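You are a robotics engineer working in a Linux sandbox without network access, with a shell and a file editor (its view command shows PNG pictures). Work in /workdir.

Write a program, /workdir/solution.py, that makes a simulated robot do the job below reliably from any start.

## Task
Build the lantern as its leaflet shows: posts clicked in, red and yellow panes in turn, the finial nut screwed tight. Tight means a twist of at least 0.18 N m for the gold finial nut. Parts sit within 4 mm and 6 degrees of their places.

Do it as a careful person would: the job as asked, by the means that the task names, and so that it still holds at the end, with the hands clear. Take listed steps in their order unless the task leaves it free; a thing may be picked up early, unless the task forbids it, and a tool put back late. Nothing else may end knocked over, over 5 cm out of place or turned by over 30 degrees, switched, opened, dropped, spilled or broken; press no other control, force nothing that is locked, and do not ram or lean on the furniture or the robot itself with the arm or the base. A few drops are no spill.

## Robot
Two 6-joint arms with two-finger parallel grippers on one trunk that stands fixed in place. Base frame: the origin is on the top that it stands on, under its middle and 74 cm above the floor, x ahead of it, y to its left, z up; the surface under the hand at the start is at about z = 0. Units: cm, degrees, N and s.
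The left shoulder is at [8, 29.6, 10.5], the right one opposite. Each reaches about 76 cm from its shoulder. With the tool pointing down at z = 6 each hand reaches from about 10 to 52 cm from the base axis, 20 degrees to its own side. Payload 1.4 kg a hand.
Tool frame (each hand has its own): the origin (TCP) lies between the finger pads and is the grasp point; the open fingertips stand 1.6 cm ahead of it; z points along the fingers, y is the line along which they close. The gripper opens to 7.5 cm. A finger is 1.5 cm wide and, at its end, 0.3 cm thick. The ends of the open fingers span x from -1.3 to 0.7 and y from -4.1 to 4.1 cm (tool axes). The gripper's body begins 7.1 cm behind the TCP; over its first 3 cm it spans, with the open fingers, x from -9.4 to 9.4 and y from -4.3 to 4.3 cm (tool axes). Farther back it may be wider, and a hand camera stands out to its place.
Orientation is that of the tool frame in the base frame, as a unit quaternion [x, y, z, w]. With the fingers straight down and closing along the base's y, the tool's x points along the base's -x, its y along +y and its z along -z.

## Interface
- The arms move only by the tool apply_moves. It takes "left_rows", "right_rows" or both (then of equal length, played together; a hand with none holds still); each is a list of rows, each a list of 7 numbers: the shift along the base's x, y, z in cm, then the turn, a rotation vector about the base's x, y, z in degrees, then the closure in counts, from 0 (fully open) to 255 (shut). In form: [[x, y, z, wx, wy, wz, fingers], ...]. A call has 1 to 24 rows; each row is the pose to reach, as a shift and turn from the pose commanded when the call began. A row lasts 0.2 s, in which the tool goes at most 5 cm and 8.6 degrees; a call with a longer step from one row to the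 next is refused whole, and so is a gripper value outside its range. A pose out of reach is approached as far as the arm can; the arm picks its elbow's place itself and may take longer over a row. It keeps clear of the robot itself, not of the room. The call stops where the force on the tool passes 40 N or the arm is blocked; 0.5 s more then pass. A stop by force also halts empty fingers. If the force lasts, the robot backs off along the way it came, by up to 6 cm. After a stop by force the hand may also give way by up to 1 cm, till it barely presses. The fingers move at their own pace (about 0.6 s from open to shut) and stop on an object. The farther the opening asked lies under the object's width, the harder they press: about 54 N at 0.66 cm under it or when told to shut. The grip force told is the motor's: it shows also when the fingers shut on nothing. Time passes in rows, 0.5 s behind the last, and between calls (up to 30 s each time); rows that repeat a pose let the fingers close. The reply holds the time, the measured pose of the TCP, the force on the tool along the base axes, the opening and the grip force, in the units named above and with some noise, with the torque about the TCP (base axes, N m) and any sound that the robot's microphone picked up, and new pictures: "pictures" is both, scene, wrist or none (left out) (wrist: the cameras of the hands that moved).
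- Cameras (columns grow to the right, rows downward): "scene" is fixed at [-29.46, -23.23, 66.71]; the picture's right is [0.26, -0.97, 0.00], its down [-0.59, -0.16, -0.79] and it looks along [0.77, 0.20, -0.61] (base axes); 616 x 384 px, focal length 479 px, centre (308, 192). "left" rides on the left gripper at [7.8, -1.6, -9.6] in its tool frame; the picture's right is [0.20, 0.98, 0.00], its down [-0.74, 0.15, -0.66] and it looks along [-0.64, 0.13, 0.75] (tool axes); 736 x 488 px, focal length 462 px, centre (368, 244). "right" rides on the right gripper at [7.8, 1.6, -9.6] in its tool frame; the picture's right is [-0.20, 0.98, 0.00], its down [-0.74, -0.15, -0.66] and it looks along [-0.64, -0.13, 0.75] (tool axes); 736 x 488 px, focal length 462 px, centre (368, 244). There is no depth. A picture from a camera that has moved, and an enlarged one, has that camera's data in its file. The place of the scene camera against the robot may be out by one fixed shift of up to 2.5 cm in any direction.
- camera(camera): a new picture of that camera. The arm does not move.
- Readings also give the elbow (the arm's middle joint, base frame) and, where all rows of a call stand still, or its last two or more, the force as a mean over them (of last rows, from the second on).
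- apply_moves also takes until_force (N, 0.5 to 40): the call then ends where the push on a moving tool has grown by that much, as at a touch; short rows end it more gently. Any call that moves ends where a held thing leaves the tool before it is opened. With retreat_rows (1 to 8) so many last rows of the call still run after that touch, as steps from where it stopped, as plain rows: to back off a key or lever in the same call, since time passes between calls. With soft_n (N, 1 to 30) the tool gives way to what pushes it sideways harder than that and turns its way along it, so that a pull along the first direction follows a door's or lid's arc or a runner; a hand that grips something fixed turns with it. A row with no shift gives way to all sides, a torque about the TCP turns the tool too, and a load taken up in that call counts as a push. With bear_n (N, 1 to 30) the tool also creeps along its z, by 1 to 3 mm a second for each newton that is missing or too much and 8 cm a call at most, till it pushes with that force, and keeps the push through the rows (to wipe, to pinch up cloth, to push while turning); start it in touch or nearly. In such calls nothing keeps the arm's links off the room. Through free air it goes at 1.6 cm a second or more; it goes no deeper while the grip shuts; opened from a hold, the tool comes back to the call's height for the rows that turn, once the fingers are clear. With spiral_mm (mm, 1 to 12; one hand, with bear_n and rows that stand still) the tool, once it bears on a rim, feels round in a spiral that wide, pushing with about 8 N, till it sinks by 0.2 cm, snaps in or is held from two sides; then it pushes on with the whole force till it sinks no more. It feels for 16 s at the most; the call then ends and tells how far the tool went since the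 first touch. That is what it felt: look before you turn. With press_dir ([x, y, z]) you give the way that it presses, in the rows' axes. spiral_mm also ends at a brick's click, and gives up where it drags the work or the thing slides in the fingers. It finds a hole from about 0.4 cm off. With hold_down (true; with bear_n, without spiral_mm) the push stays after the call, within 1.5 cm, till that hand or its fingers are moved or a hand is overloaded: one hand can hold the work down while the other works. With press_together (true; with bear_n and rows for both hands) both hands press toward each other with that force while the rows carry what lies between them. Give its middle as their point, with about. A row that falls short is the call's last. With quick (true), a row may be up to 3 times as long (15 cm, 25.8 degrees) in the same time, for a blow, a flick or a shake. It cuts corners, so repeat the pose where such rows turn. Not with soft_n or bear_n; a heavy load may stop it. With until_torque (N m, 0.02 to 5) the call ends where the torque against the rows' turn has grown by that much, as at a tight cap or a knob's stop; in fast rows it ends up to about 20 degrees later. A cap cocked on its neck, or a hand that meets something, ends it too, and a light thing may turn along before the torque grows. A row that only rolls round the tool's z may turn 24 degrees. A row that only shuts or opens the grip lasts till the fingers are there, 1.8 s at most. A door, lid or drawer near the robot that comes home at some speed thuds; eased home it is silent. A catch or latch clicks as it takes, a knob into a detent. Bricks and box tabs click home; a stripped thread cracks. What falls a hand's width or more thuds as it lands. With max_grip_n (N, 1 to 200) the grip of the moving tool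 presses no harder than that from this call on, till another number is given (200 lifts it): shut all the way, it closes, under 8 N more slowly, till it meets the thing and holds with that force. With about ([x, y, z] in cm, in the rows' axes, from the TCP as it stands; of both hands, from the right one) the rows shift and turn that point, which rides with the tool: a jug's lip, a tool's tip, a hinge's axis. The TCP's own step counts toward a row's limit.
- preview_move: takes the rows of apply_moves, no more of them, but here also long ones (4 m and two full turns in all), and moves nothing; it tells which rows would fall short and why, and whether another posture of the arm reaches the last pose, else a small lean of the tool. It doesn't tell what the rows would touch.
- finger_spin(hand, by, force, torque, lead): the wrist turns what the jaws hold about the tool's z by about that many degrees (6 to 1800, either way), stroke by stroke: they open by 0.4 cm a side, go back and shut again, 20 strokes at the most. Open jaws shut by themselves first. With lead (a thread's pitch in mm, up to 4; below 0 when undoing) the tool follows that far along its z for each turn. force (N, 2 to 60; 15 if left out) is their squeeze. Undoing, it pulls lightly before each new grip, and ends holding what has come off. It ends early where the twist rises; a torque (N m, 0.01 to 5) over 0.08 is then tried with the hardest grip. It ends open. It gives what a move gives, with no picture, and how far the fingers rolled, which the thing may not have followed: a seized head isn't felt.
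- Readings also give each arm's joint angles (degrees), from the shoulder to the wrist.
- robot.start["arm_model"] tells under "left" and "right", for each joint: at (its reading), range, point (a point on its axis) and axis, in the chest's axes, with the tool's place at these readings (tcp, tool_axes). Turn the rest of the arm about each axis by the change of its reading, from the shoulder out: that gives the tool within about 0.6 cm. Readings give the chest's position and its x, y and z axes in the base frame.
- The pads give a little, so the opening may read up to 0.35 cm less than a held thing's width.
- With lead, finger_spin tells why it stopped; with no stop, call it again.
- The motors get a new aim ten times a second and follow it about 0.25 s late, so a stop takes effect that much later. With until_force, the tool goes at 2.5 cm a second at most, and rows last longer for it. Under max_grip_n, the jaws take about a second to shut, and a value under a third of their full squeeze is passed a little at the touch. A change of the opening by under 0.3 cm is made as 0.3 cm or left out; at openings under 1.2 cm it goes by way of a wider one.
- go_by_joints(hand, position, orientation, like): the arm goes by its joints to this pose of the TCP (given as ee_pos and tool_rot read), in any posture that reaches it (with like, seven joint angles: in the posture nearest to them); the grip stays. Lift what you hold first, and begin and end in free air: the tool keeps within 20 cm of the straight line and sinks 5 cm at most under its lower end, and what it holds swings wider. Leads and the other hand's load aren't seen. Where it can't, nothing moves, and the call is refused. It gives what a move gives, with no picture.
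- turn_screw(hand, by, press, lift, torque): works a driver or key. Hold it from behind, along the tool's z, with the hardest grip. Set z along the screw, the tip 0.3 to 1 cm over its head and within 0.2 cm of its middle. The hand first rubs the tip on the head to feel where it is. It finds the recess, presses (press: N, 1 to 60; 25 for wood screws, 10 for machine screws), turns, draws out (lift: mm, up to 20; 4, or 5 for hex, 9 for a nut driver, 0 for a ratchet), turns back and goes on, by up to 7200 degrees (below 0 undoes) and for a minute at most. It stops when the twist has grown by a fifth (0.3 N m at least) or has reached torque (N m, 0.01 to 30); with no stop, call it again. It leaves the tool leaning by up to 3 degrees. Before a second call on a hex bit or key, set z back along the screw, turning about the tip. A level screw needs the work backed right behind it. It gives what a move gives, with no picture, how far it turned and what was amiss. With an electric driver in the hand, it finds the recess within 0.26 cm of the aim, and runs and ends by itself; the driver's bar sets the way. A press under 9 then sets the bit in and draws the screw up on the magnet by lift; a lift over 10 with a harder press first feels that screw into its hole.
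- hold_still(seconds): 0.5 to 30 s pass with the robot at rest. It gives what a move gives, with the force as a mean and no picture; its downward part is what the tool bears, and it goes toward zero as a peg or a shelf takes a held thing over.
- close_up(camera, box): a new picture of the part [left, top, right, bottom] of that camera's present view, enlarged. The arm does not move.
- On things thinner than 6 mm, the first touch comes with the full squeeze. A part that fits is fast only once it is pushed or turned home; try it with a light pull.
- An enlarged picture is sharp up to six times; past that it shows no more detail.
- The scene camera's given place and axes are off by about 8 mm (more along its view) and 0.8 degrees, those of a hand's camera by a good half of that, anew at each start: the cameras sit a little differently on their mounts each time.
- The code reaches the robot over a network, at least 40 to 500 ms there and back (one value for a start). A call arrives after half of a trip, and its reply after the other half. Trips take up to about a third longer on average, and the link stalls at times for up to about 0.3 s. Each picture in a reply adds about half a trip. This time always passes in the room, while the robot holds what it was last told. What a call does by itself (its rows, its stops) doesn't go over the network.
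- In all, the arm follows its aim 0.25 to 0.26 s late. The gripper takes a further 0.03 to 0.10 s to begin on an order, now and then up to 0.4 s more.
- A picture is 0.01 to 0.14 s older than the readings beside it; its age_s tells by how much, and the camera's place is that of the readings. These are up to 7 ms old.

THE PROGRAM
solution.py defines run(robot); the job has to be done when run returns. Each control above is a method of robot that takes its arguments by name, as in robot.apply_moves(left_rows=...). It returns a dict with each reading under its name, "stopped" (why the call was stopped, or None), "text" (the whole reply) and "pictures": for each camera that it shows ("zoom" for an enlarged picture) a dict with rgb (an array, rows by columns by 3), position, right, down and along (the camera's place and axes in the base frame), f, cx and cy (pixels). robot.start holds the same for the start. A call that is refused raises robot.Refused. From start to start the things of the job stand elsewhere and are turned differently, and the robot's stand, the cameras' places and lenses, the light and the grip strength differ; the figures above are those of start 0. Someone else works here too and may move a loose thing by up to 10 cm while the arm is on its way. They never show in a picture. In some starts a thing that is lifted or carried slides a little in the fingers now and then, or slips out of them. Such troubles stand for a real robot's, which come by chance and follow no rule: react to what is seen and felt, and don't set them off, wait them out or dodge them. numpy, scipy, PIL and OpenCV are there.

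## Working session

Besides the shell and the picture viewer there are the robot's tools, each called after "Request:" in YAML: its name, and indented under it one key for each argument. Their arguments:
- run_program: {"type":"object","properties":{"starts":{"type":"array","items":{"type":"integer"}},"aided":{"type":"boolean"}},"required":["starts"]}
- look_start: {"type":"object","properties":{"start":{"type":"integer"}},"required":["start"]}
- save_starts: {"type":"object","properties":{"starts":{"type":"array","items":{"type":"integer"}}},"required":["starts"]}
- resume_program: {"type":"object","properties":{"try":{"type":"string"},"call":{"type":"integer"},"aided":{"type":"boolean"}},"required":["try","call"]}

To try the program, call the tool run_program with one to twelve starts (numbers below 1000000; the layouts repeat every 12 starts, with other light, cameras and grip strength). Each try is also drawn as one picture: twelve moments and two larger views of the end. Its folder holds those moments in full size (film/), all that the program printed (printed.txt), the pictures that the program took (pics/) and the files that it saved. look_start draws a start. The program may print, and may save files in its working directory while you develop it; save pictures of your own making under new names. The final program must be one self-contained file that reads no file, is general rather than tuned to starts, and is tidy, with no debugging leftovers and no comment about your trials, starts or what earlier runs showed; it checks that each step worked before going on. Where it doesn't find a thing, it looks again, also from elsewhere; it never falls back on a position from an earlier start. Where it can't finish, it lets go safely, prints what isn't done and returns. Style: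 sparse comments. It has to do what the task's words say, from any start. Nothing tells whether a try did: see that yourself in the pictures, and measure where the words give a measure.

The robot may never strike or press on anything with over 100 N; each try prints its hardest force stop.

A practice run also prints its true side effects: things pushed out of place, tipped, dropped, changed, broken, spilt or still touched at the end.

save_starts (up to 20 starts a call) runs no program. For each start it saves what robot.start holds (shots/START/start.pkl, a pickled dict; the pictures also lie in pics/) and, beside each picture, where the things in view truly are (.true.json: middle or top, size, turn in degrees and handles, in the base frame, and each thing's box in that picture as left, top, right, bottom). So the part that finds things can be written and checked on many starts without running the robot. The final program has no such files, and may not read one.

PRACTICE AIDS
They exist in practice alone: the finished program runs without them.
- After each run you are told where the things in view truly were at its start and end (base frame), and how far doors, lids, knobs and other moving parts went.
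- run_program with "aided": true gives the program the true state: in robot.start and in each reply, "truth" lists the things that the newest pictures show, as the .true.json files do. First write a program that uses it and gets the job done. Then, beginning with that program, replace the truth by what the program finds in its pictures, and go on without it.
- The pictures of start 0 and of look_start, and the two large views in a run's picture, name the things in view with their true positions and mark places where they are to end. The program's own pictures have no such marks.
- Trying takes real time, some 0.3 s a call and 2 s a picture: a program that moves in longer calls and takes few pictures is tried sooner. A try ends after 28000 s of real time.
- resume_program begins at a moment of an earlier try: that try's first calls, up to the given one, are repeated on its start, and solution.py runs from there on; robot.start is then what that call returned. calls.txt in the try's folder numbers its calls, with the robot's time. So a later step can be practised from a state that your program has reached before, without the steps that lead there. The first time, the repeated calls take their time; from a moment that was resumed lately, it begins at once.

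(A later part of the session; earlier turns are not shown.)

```bash
cd /workdir && ls -la . src w && wc -l src/*.py w/*.py
```

```text
.:
total 96
drwxr-xr-x  9 agent agent  4096 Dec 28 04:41 .
drwxr-xr-x 22 root  root   4096 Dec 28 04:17 ..
drwxr-xr-x  2 agent agent  4096 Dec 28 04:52 __pycache__
drwxr-xr-x  2 agent agent  4096 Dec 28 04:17 pics
drwxr-xr-x 12 agent agent  4096 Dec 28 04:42 runs
drwxr-xr-x 14 agent agent  4096 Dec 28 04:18 shots
-rw-r--r--  1 agent agent 55016 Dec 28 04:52 solution.py
drwxr-xr-x  2 agent agent  4096 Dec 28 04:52 src
drwxr-xr-x  3 agent agent  4096 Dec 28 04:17 start0
drwxr-xr-x  2 agent agent  4096 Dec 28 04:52 w

src:
total 68
drwxr-xr-x 2 agent agent  4096 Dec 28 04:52 .
drwxr-xr-x 9 agent agent  4096 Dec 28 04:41 ..
-rw-r--r-- 1 agent agent  4524 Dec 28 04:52 a_kin.py
-rw-r--r-- 1 agent agent  4857 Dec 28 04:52 b_shapes.py
-rw-r--r-- 1 agent agent 13940 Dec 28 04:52 c_vision.py
-rw-r--r-- 1 agent agent 14749 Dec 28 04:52 d_arm.py
-rw-r--r-- 1 agent agent  9666 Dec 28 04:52 f_job.py

w:
total 12892
drwxr-xr-x 2 agent agent    4096 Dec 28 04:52 .
drwxr-xr-x 9 agent agent    4096 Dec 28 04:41 ..
-rw-r--r-- 1 agent agent  661836 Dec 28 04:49 a.png
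-rw-r--r-- 1 agent agent    3723 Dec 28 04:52 aid.py
-rw-r--r-- 1 agent agent   75044 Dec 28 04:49 b.png
-rw-r--r-- 1 agent agent    4068 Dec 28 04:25 base0.py
-rw-r--r-- 1 agent agent    5025 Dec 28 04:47 cal.py
-rw-r--r-- 1 agent agent    1684 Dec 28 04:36 dev.py
-rw-r--r-- 1 agent agent     311 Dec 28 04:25 dumpl.py
-rw-r--r-- 1 agent agent   61712 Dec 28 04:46 err.pkl
-rw-r--r-- 1 agent agent    2983 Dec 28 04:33 exp_base.py
-rw-r--r-- 1 agent agent  611078 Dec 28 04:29 g_x+.png
-rw-r--r-- 1 agent agent  575027 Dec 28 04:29 g_x+f.png
-rw-r--r-- 1 agent agent  607366 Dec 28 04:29 g_x-.png
-rw-r--r-- 1 agent agent  575251 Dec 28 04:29 g_x-s.png
-rw-r--r-- 1 agent agent  612155 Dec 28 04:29 g_y+.png
-rw-r--r-- 1 agent agent  590661 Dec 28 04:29 g_y+f.png
-rw-r--r-- 1 agent agent     917 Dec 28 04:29 grid.py
-rw-r--r-- 1 agent agent    2172 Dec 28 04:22 kin.py
-rw-r--r-- 1 agent agent     317 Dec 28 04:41 lib.py
-rw-r--r-- 1 agent agent 2781140 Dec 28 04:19 m0.png
-rw-r--r-- 1 agent agent 2874985 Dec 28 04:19 m1.png
-rw-r--r-- 1 agent agent 3031437 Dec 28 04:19 m2.png
-rw-r--r-- 1 agent agent     524 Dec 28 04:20 mont.py
-rw-r--r-- 1 agent agent    1088 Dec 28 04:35 prof.py
-rw-r--r-- 1 agent agent     618 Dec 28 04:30 rect.py
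-rw-r--r-- 1 agent agent    1205 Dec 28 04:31 rect2.py
-rw-r--r-- 1 agent agent    1004 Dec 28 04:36 t1.py
-rw-r--r-- 1 agent agent     791 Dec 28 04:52 t2.py
-rw-r--r-- 1 agent agent    1642 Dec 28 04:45 t3.py
-rw-r--r-- 1 agent agent     835 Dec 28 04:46 t4.py
-rw-r--r-- 1 agent agent    1058 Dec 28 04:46 t5.py
-rw-r--r-- 1 agent agent    1988 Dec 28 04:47 t6.py
-rw-r--r-- 1 agent agent    1034 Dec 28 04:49 t7.py
-rw-r--r-- 1 agent agent    1724 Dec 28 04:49 t8.py
-rw-r--r-- 1 agent agent     847 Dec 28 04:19 tab.py
-rwxr-xr-x 1 agent agent     149 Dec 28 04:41 x.sh
-rw-r--r-- 1 agent agent    1533 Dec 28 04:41 x1.py
-rw-r--r-- 1 agent agent    3557 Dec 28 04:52 x2.py
  145 src/a_kin.py
   80 src/b_shapes.py
  295 src/c_vision.py
  280 src/d_arm.py
  191 src/f_job.py
   59 w/aid.py
   77 w/base0.py
   76 w/cal.py
   28 w/dev.py
    8 w/dumpl.py
   54 w/exp_base.py
   19 w/grid.py
   43 w/kin.py
    7 w/lib.py
   12 w/mont.py
   16 w/prof.py
   12 w/rect.py
   21 w/rect2.py
   20 w/t1.py
    8 w/t2.py
   25 w/t3.py
   12 w/t4.py
   15 w/t5.py
   34 w/t6.py
   16 w/t7.py
   26 w/t8.py
   13 w/tab.py
   27 w/x1.py
   50 w/x2.py
 1669 total
```

```bash
cd /workdir && cat src/a_kin.py src/b_shapes.py
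```

```text
from collections import namedtuple

import numpy as np
import cv2
from scipy.optimize import least_squares
from scipy.sparse.csgraph import dijkstra
from scipy.spatial import ConvexHull
from scipy.spatial.transform import Rotation

HANDS = ("left", "right")
UP = np.array([0., 0., 1.])
DOWN = np.diag([-1., 1., -1.])
rad, deg, norm = np.radians, np.degrees, np.linalg.norm


class Trouble(Exception):
    """A step did not work."""


# ---------------------------------------------------------------- geometry

def turn(axis, a):
    a = np.asarray(a, float)
    R = np.zeros(a.shape + (3, 3))
    i, j = (axis + 1) % 3, (axis + 2) % 3
    R[..., axis, axis] = 1
    R[..., i, i] = R[..., j, j] = np.cos(a)
    R[..., j, i] = np.sin(a)
    R[..., i, j] = -np.sin(a)
    return R


def rx(d):
    return turn(0, rad(d))


def ry(d):
    return turn(1, rad(d))


def rz(d):
    return turn(2, rad(d))


def pose(p=(0, 0, 0), R=np.eye(3)):
    p = np.asarray(p, float)
    T = np.zeros(np.broadcast_shapes(p.shape[:-1], R.shape[:-2]) + (4, 4))
    T[..., :3, :3], T[..., :3, 3], T[..., 3, 3] = R, p, 1
    return T


def inv(T):
    Rt = np.swapaxes(T[..., :3, :3], -1, -2)
    return pose(-(Rt @ T[..., :3, 3:])[..., 0], Rt)


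def apply(T, P):
    return np.asarray(P, float) @ np.swapaxes(T[..., :3, :3], -1, -2) + (T[..., None, :3, 3] if T.ndim > 2 else T[:3, 3])


def expm(w):
    return Rotation.from_rotvec(w).as_matrix()


def logm(R):
    return Rotation.from_matrix(R).as_rotvec()


def unit(v):
    v = np.asarray(v, float)
    return v / np.maximum(norm(v, axis=-1, keepdims=True), 1e-9)


def shifted(T, d):
    return pose(T[..., :3, 3] + np.asarray(d, float), T[..., :3, :3])


def swing(a, b):
    """The smallest rotation that takes direction a to direction b."""
    c = np.cross(a, b)
    return expm(unit(c) * np.arctan2(norm(c), np.dot(a, b)))


def angle(a, b):
    return deg(np.arctan2(norm(np.cross(a, b)), np.dot(a, b)))


def heading(v):
    return deg(np.arctan2(v[1], v[0]))


def apart(A, B):
    return norm(A[:3, 3] - B[:3, 3]), deg(norm(logm(A[:3, :3].T @ B[:3, :3])))


def line(A, B, n):
    s = np.arange(1, n + 1)[:, None] / n
    return pose(A[:3, 3] + s * (B[:3, 3] - A[:3, 3]), expm(s * logm(B[:3, :3] @ A[:3, :3].T)) @ A[:3, :3])


def pointing(head, lean):
    """Tool axes with level jaws, the fingers leaning from straight down toward the heading."""
    return rz(head) @ ry(-np.asarray(lean, float)) @ DOWN


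# -------------------------------------------------------------- kinematics

SHOULDER, UPPER, FORE, BEND, WRIST = 2.0, 26.41, 25.22, rad(13.74), 7.41
WRIST_IN_TOOL = np.array([-4.406, 0, -16.62])
LEVEL = np.array([[0., 0, 1], [0, 1, 0], [-1, 0, 0]])
LOW = rad([-145, -88, 2, -88, -88, -118])
HIGH = rad([145, 118, 175, 88, 88, 118])


def forward(root, q):
    """Tool pose, and the places of shoulder, elbow, pitch joint and wrist."""
    q = np.moveaxis(q, -1, 0)
    fore = q[1] + q[2] - np.pi / 2
    pitch = fore + q[3]
    one = np.ones_like(pitch)
    r = np.cumsum([SHOULDER * one, UPPER * np.sin(q[1]), FORE * np.cos(fore - BEND), WRIST * np.cos(pitch)], 0)
    z = np.cumsum([0 * one, UPPER * np.cos(q[1]), -FORE * np.sin(fore - BEND), -WRIST * np.sin(pitch)], 0)
    joints = np.stack([r * np.cos(q[0]), r * np.sin(q[0]), z], -1) + root
    R = turn(2, q[0]) @ turn(1, pitch) @ turn(2, q[4]) @ turn(0, q[5]) @ LEVEL
    return pose(joints[3] - R @ WRIST_IN_TOOL, R), joints


def inverse(root, T, zero=0):
    """Joint angles, and the room left to the nearest limit in degrees (below 0: out of reach)."""
    R = T[..., :3, :3]
    W = T[..., :3, 3] + R @ WRIST_IN_TOOL - root
    yaw = np.arctan2(W[..., 1], W[..., 0])
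    M = turn(2, -yaw) @ R @ LEVEL.T
    pitch = np.arctan2(-M[..., 2, 0], M[..., 0, 0])
    pitch = np.where(pitch < -np.pi / 2, pitch + 2 * np.pi, pitch)
    reach = np.hypot(W[..., 0], W[..., 1])
    r, z = reach - SHOULDER - WRIST * np.cos(pitch), W[..., 2] + WRIST * np.sin(pitch)
    d = np.hypot(r, z)
    knee = np.arccos(np.clip((d * d - UPPER ** 2 - FORE ** 2) / (2 * UPPER * FORE), -1, 1))
    lift = np.arctan2(r, z) - np.arctan2(FORE * np.sin(knee), UPPER + FORE * np.cos(knee))
    elbow = knee + BEND
    q = np.stack([yaw, lift, elbow, pitch - lift - elbow + np.pi / 2, np.arcsin(np.clip(M[..., 1, 0], -1, 1)),
                  np.arctan2(-M[..., 1, 2], M[..., 1, 1])], -1) - zero
    room = deg(np.minimum(q - LOW, HIGH - q).min(-1))
    return q, np.minimum(room, np.minimum(5 * (UPPER + FORE - 0.3 - d), 3 * (reach - 6)))


# ------------------------------------------------------------------ shapes

# Brightness, redness and yellowness of each material against the table's (see tone).
TONES = {
    "table": (0, 0, 0), "wood": (-0.45, 0.33, -0.11), "hole": (-1.05, 0.42, -0.11), "white": (0.17, -0.12, -0.15),
    "red": (-0.33, 0.9, -0.1), "yellow": (-0.24, 0.14, 0.67), "gold": (-0.27, 0.16, 0.6), "cream": (0.23, -0.1, -0.06),
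    "tan": (-0.01, -0.03, 0.01), "grey": (-0.13, -0.06, -0.08), "hand": (-0.57, -0.08, -0.13), "unknown": (0, 0, 0)}
MATERIAL = {name: i for i, name in enumerate(TONES)}
TONE = np.array(list(TONES.values()))
DECK, CIRCLE, APOTHEM, ROD_TOP = 2.47, 7.23, 6.26, 14.3


class Piece:
    """A convex piece of a thing. Marks lie on a surface; quiet pieces only hide others."""

    def __init__(self, points, material, mark=False, quiet=False):
        self.points = P = np.asarray(points, float)
        self.material, self.mark, self.quiet = MATERIAL[material], mark, quiet or material == "unknown"
        hull = ConvexHull(P)
        self.planes = np.unique(np.round(hull.equations, 4), axis=0)
        face = np.repeat(np.arange(len(hull.simplices)), 3)
        other = hull.neighbors.ravel()
        n1, n2 = hull.equations[face, :3], hull.equations[other, :3]
        keep = (face < other) & ((n1 * n2).sum(1) < 0.99995)
        self.ends = hull.simplices[:, [[1, 2], [0, 2], [0, 1]]].reshape(-1, 2)[keep]
        self.n1, self.n2 = n1[keep], n2[keep]
        self.centre = (P.min(0) + P.max(0)) / 2
        self.radius = norm(P - self.centre, axis=1).max()


def lathe(profile, n=24, at=(0, 0)):
    a = np.arange(n) * 2 * np.pi / n
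    return np.array([(at[0] + r * np.cos(t), at[1] + r * np.sin(t), z) for z, r in profile for t in a])


def block(x, y, z0, z1, at=(0, 0)):
    return np.array([(at[0] + i * x / 2, at[1] + j * y / 2, z) for i in (-1, 1) for j in (-1, 1) for z in (z0, z1)])


def rounded(x, y, r, z0, z1):
    corner = lathe([(z0, r), (z1, r)], 8)
    return np.concatenate([corner + (i * (x / 2 - r), j * (y / 2 - r), 0) for i in (-1, 1) for j in (-1, 1)])


SHAPE = {
    "base": [Piece(lathe([(0, 9.4), (0.66, 9.4), (0.72, 9.34)], 6), "wood"),
             Piece(lathe([(0.3, 8.95), (DECK - 0.06, 8.95), (DECK, 8.89)], 6), "wood"),
             Piece(lathe([(DECK, 0.38), (ROD_TOP - 0.15, 0.38), (ROD_TOP, 0.26)], 16), "gold")]
    + [Piece(lathe([(DECK - 0.02, 0.56), (DECK - 0.01, 0.56)], 16, (CIRCLE, 0)) @ rz(a).T, "hole", mark=True)
       for a in range(0, 360, 60)]
    + [Piece(block(0.51, 5.28, DECK - 0.02, DECK - 0.01, (APOTHEM, 0)) @ rz(a).T, "hole", mark=True)
       for a in range(30, 360, 60)],
    "roof": [Piece(lathe([(0, 9.41), (1.1, 9.41)], 6), "wood"),
             Piece(lathe([(1.1, 9.41), (1.4, 3)], 6), "red"),
             Piece(lathe([(1.3, 5.5), (2.7, 1.9)], 6), "red", quiet=True),
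             Piece(lathe([(2.1, 1.9), (3.58, 1.9)]), "red", quiet=True),
             Piece(lathe([(3.58, 1.9), (3.6, 1.9)]), "gold"),
             Piece(lathe([(3.6, 0.5), (3.61, 0.5)], 16), "hole", mark=True)],
    "post": [Piece(lathe(profile, 16), "wood") for profile in (
        [(0, 0.3), (0.15, 0.44), (1.2, 0.44)], [(1.2, 0.675), (2.4, 0.675), (2.6, 0.565)],
        [(2.6, 0.565), (2.8, 0.675), (3.05, 0.675), (3.3, 0.605)], [(3.3, 0.605), (6.9, 0.605)],
        [(6.9, 0.605), (7.15, 0.675), (7.4, 0.675), (7.6, 0.565)], [(7.6, 0.565), (7.8, 0.675), (8.9, 0.675), (9, 0.575)])],
    "red": [Piece(block(5.06, 0.39, 0, 9.1), "red")],
    "yellow": [Piece(block(5.06, 0.39, 0, 9.1), "yellow")],
    "ring": [Piece(lathe([(0, 2.1), (1.4, 2.1)]), "grey"), Piece(lathe([(1.4, 2), (4.38, 2)]), "tan"),
             Piece(lathe([(4.38, 2), (4.4, 2)]), "cream"), Piece(lathe([(4.4, 0.5), (4.41, 0.5)], 16), "hole", mark=True)],
    "nut": [Piece(lathe([(0, 1.37), (1.44, 1.37)]), "gold"),
            Piece(lathe([(1.44, 0.58), (1.86, 0.97), (2.42, 1.19), (3, 1.07), (3.7, 0.32)]), "gold")],
    "post rack": [Piece(rounded(12, 19, 0.4, 0.17, 2), "white")],
    "pane rack": [Piece(rounded(16, 19, 0.4, 0.17, 2), "white")],
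    "finger": [Piece([(0.75, -0.08, 1.39), (0.75, 0.17, 1.39), (-0.51, -0.09, 1.38), (-0.51, 0.25, 1.38),
                      (0.79, 0.05, -1.31), (0.79, 0.63, -1.31), (-1.7, 0.4, -1.31)], "hand"),
               Piece([(-0.51, -0.09, 1.38), (0.79, 0.05, -1.31), (0.79, 0.63, -1.31), (-4.39, 0.12, -2.87), (-4.8, 1, -2.87),
                      (0.79, 2.2, -5.09), (0.23, 2.52, -6.77), (0.2, 0.4, -6.77), (-6.2, 0.5, -6.77), (-6.2, 1.8, -6.77)], "hand")],
    "palm": [Piece(points, "unknown") for points in (
        block(10.4, 9, -9.4, -6.7, (-4.3, 0)), block(11, 13, -7.4, -6.4, (-4.4, 0)), block(4, 4, -6.7, -4.9, (-7.8, 0)),
        lathe([(-24, 3.6), (-9, 3.2)], 8, (-4.4, 0)), block(7, 1.2, -12.6, -11.3, (2, 0)))],
    "lens": [Piece(block(3.6, 3.6, -3.4, 0), "unknown")]}
```

```bash
cd /workdir && cat src/c_vision.py
```

```text
# ------------------------------------------------------------------ vision

def spread(cm, degrees):
    """Information matrix of a pose with these standard deviations."""
    return np.diag(1 / np.r_[np.ones(3) * cm, rad(np.ones(3) * degrees)] ** 2)


class Node:
    """A frame with an estimated pose T in its parent, and perhaps a shape."""

    def __init__(self, kind, T, parent=None):
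        self.kind, self.T, self.parent = kind, np.array(T, float), parent
        self.pieces = SHAPE.get(kind, [])

    def world(self):
        return self.T if self.parent is None else self.parent.world() @ self.T

    def chain(self):
        return [self] + (self.parent.chain() if self.parent else [])

    def attach(self, parent):
        T = self.world()
        self.parent, self.T = parent, T if parent is None else inv(parent.world()) @ T

    @property
    def place(self):
        return self.world()[:3, 3]

    @property
    def axis(self):
        return self.world()[:3, 2]


def tone(rgb):
    """Brightness, redness and yellowness on a log scale, where a colour cast is only an offset."""
    v = np.log(np.asarray(rgb, np.float32) + 12)
    return np.stack([0.6 * v.mean(-1), v[..., 0] - v[..., 1], 0.7 * (v[..., 1] - v[..., 2])], -1)


def camera_pose(picture):
    axes = np.array([picture["right"], picture["down"], picture["along"]], float).T
    return pose(picture["position"], Rotation.from_matrix(axes).as_matrix())


class View:
    """A picture and the node of the camera that took it."""

    def __init__(self, picture, camera):
        self.camera, self.f = camera, picture["f"]
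        self.centre = np.array([picture["cx"], picture["cy"]]) - 0.5
        self.rgb = cv2.GaussianBlur(np.asarray(picture["rgb"], np.float32), (0, 0), 0.7)
        self.size = np.array(self.rgb.shape[1::-1])
        self.tone = tone(self.rgb)

    def project(self, X):
        C = apply(inv(self.camera.world()), X)
        return self.centre + self.f * C[..., :2] / np.maximum(C[..., 2:], 0.1), C

    def rays(self, uv):
        d = np.concatenate([(uv - self.centre) / self.f, np.ones(np.shape(uv)[:-1] + (1,))], -1)
        return unit(d @ self.camera.world()[:3, :3].T)

    def on_level(self, uv, z):
        d, eye = self.rays(uv), self.camera.place
        return eye + d * (z - eye[2]) / np.minimum(d[..., 2:], -0.02)

    def inside(self, uv, margin=3):
        return ((uv > margin) & (uv < self.size - 1 - margin)).all(-1)


def sample(image, uv):
    uv = np.asarray(uv, np.float32)
    if not uv.size:
        return np.zeros(uv.shape[:-1] + image.shape[2:], np.float32)
    flat = uv.reshape(len(uv), -1, 2)
    return cv2.remap(image, flat, None, cv2.INTER_LINEAR, borderMode=cv2.BORDER_REPLICATE).reshape(uv.shape[:-1] + image.shape[2:])


def cast(eye, rays, things):
    """For each ray the distance, material and index of the first thing it meets."""
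    far = np.where(rays[:, 2] < -0.01, -eye[2] / np.minimum(rays[:, 2], -0.01) + 1.5, 1e3)
    material, who = np.full(len(rays), MATERIAL["table"]), np.full(len(rays), -1)
    for k, thing in enumerate(things):
        T = thing.world()
        o, d = (eye - T[:3, 3]) @ T[:3, :3], rays @ T[:3, :3]
        for piece in thing.pieces:
            to = piece.centre - o
            along = d @ to
            near = np.flatnonzero((to @ to - along ** 2 < piece.radius ** 2) & (along > -piece.radius))
            if not len(near):
                continue
            slope = d[near] @ piece.planes[:, :3].T
            t = -(piece.planes[:, :3] @ o + piece.planes[:, 3]) / np.where(np.abs(slope) < 1e-9, 1e-9, slope)
            enter, leave = np.where(slope < 0, t, -1e9).max(1), np.where(slope >= 0, t, 1e9).min(1)
            met = (enter < leave) & (enter > 0.5)
            enter = enter - 0.5 * piece.mark
            met &= enter < far[near]
            i = near[met]
            far[i], material[i], who[i] = enter[met], piece.material, k
    return far, material, who


class Outline:
    """Points along the visible outlines of some things in a view, with the contrast expected at each."""

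    def __init__(self, view, targets, things, gap=5.0):
        self.view, self.targets = view, targets
        eye = view.camera.place
        rows = []
        for k, thing in enumerate(targets):
            T = thing.world()
            o = (eye - T[:3, 3]) @ T[:3, :3]
            for piece in thing.pieces:
                if piece.quiet:
                    continue
                A, B = piece.points[piece.ends[:, 0]], piece.points[piece.ends[:, 1]]
                rim = np.flatnonzero(((o - A) * piece.n1).sum(1) * ((o - A) * piece.n2).sum(1) < 0)
                A, B = A[rim], B[rim]
                sight = (A + B) / 2 - o
                out = np.cross(B - A, sight)
                length = norm(out, axis=1) / (sight ** 2).sum(1) * view.f
                out = unit(out) * np.sign((out * (piece.n1 + piece.n2)[rim]).sum(1))[:, None]
                count = np.where(length < 1.5, 0, np.clip(np.round(length / gap), 1, 150)).astype(int)
                e = np.repeat(np.arange(len(rim)), count)
                s = (np.arange(len(e)) - np.repeat(np.cumsum(count) - count, count) + 0.5) / count[e]
                rows.append(np.c_[A[e] + s[:, None] * (B - A)[e], out[e] @ T[:3, :3].T, np.full(len(e), k),
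                                  np.full(len(e), piece.material), np.minimum(length[e] / count[e] / gap, 1)])
        rows = np.concatenate(rows)
        self.local, self.who = rows[:, :3], rows[:, 6].astype(int)
        uv, C = view.project(self.points())
        n = unit((rows[:, 3:6] @ view.camera.world()[:3, :3])[:, :2])
        ok = np.flatnonzero(view.inside(uv) & (C[:, 2] > 3))
        depth, own = norm(C[ok], axis=1), rows[ok, 7].astype(int)
        step = max(1.5, view.f / 600)
        far, material, _ = cast(eye, view.rays(np.concatenate([uv[ok] + s * step * n[ok] for s in (-0.7, 1, 2.5)])), things)
        far, material = far.reshape(3, -1), material.reshape(3, -1)
        contrast = TONE[own] - TONE[material[1]]
        seen = (material[0] == own) & (far[0] > depth - 6) & (far[1] > depth - 0.6) & (material[2] == material[1])
        seen &= (material[1] != MATERIAL["unknown"]) & (norm(contrast, axis=1) > 0.1)
        ok = ok[seen]
        self.local, self.who, self.normal, self.weight = self.local[ok], self.who[ok], n[ok], rows[ok, 8]
        self.contrast = contrast[seen]
        self.uv, self.depth = uv[ok], C[ok, 2]

    def points(self):
        T = np.array([t.world() for t in self.targets])[self.who]
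        return np.einsum("nij,nj->ni", T[:, :3, :3], self.local) + T[:, :3, 3]

    def strength(self, step):
        """How well a step in tone, from outside to inside, matches the expected one: 0 to 1."""
        size = norm(self.contrast, axis=1)[:, None]
        along = np.einsum("nkc,nc->nk", step, self.contrast) / size
        return np.clip(along / (0.45 * size), 0, 1) * np.clip(along / (norm(step, axis=2) + 1e-6), 0, 1) ** 2, along

    def search(self, reach, keep=3):
        """Offsets along the normal of the best few edges near each point, and their strengths."""
        s = np.arange(-reach - 5, reach + 6)
        tangent = self.normal[:, ::-1] * (1, -1)
        at = self.uv[:, None] + s[:, None] * self.normal[:, None]
        rgb = sum(sample(self.view.rgb, at + t * tangent[:, None]) for t in (-1.2, 0, 1.2)) / 3
        shade = tone(rgb)
        value, along = self.strength(shade[:, :-4] - shade[:, 4:])
        peak = np.zeros_like(value)
        peak[:, 1:-1] = (along[:, 1:-1] >= along[:, :-2]) & (along[:, 1:-1] > along[:, 2:])
        value = (value + 0.02 * np.clip(along, 0, 2)) * peak * self.view.inside(at[:, 2:-2], 1)
        value[:, :3] = value[:, -3:] = 0
        best = np.argsort(-value, 1)[:, :keep]
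        value = np.take_along_axis(value, best, 1)
        row = np.arange(len(best))[:, None, None]
        window = rgb[row, np.clip(best[..., None] + 2 + np.arange(-3, 4), 0, len(s) - 1)]
        jump = window[:, :, :2].mean(2) - window[:, :, -2:].mean(2)
        rise = np.einsum("nkwc,nkc->nkw", window[:, :, :-1] - window[:, :, 1:], jump)
        rise = np.clip(rise - 0.3 * rise.max(2, keepdims=True), 0, None) + 1e-6
        return s[best + 2] + rise @ (np.arange(6) - 2.5) / rise.sum(2), np.where(value > 0.15, value, 0)

    def best_shift(self, reach, pick=None):
        """The shift of the picture, up to reach pixels, that fits the outline best."""
        k = max(1, int(reach / 14))
        small = cv2.GaussianBlur(self.view.tone, (0, 0), 0.9 * k)
        s = np.arange(-reach, reach + 1, 1.5 * k)
        shifts = np.stack(np.meshgrid(s, s), -1).reshape(-1, 2)
        at, n = self.uv[:, None] + shifts, 1.8 * k * self.normal[:, None]
        value = self.strength(sample(small, at - n) - sample(small, at + n))[0]
        score = self.weight @ np.where(self.view.inside(at), value, 0.25) / self.weight.sum()
        i = np.argmax(score - 0.06 * (shifts ** 2).sum(1) / reach ** 2)
        return shifts[i], score[i]


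def twist_of(T):
    return np.r_[T[:3, 3], logm(T[:3, :3])]


class Fit:
    """Moves the free nodes till the outlines of the targets lie on the edges in the pictures.

    looks: (view, targets) pairs. free: for each node its expected pose and the information on it.
    """

    def __init__(self, looks, free, things):
        self.looks, self.free, self.things = looks, free, things
        self.nodes = list(free)

    def outlines(self, gap):
        found = [Outline(view, targets, self.things, gap) for view, targets in self.looks if targets]
        return [o for o in found if len(o.uv)]

    def slopes(self, o, normal):
        """Pixel positions, and how their offsets along the normal change with each free node."""
        X = o.points()
        uv, C = o.view.project(X)
        g = np.c_[normal, -(normal * C[:, :2]).sum(1) / C[:, 2]] * (o.view.f / C[:, 2:]) @ o.view.camera.world()[:3, :3].T
        J = np.zeros((len(X), len(self.nodes), 6))
        cameras = o.view.camera.chain()
        for i, node in enumerate(self.nodes):
            sign = np.array([node in t.chain() for t in o.targets], float)[o.who] - (node in cameras)
            if sign.any():
                T = node.world()
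                J[:, i] = sign[:, None] * np.c_[g @ T[:3, :3], np.cross(X - T[:3, 3], g) @ T[:3, :3]]
        return uv, J.reshape(len(X), -1)

    def step(self, terms):
        n = 6 * len(self.nodes)
        H, b = np.zeros((n, n)), np.zeros(n)
        for i, node in enumerate(self.nodes):
            T0, info = self.free[node]
            s = slice(6 * i, 6 * i + 6)
            D = inv(T0) @ node.T
            A = np.eye(6)
            A[:3, :3] = D[:3, :3]
            A[3:, 3:] = expm(logm(D[:3, :3]) / 2)
            H[s, s], b[s] = A.T @ info @ A, -A.T @ info @ twist_of(D)
        for J, miss, w in terms:
            H += J.T @ (J * w[:, None])
            b += J.T @ (w * miss)
        self.cov = np.linalg.inv(H)
        for node, d in zip(self.nodes, (self.cov @ b).reshape(-1, 6)):
            node.T = node.T @ pose(d[:3], expm(d[3:]))

    def share(self, o):
        """Weights such that a long outline does not count as endless evidence."""
        total = np.bincount(o.who, o.weight, len(o.targets))
        return o.weight * np.minimum(1, 40 / np.maximum(total, 1))[o.who]

    def rough(self, cm):
        """Slides each view's outlines as a whole onto the picture."""
        jobs = [(o, o.uv + o.best_shift(np.clip(cm * o.view.f / np.median(o.depth), 8, 200))[0])
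                for o in self.outlines(10.0)]
        for _ in range(3):
            terms = []
            for o, goal in jobs:
                for axis in np.eye(2):
                    uv, J = self.slopes(o, np.tile(axis, (len(goal), 1)))
                    terms.append((J, (goal - uv) @ axis, self.share(o) / (o.view.f / 15) ** 2))
            self.step(terms)
        return self

    def refine(self, cms=(0.8, 0.5, 0.25, 0.15)):
        for cm in cms:
            jobs = []
            for o in self.outlines(7.0 if cm > 0.3 else 5.0):
                scale = o.view.f / o.depth
                reach = int(np.clip(cm * np.median(scale), 4, 60))
                offset, value = o.search(reach)
                jobs.append((o, offset + (o.uv * o.normal).sum(1)[:, None], value, reach, np.hypot(0.5, 0.02 * scale)))
            for shrink in (0.6, 0.4, 0.3, 0.2):
                terms = []
                for o, goal, value, reach, noise in jobs:
                    uv, J = self.slopes(o, o.normal)
                    miss = goal - (uv * o.normal).sum(1)[:, None]
                    width = np.maximum(shrink * reach, 1.5 * noise)[:, None]
                    like = value / (1 + (miss / width) ** 2) ** 2
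                    k = np.argmax(like, 1)[:, None]
                    miss, like = np.take_along_axis(miss, k, 1)[:, 0], np.take_along_axis(like, k, 1)[:, 0]
                    terms.append((J, miss, self.share(o) * like * (1.5 / width[:, 0]) ** 2))
                self.step(terms)
        self.found = {}
        for o, goal, value, reach, noise in jobs:
            miss = goal - (o.view.project(o.points())[0] * o.normal).sum(1)[:, None]
            hit = ((np.abs(miss) < 2.5 * noise[:, None]) & (value > 0.25)).any(1)
            for k, thing in enumerate(o.targets):
                self.found[o.view, thing] = np.array([o.weight[(o.who == k) & hit].sum(), o.weight[o.who == k].sum()])
        self.jobs = jobs
        return self

    def support(self, things=None, view=None):
        """The share of the outline that lies on edges, and the outline's length in points."""
        hit, total = sum((n for (v, t), n in self.found.items()
                          if (things is None or t in things) and view in (None, v)), np.zeros(2))
        return hit / max(total, 1e-6), total

    def doubt(self, node):
        i = 6 * self.nodes.index(node)
        return self.cov[i:i + 6, i:i + 6]
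```

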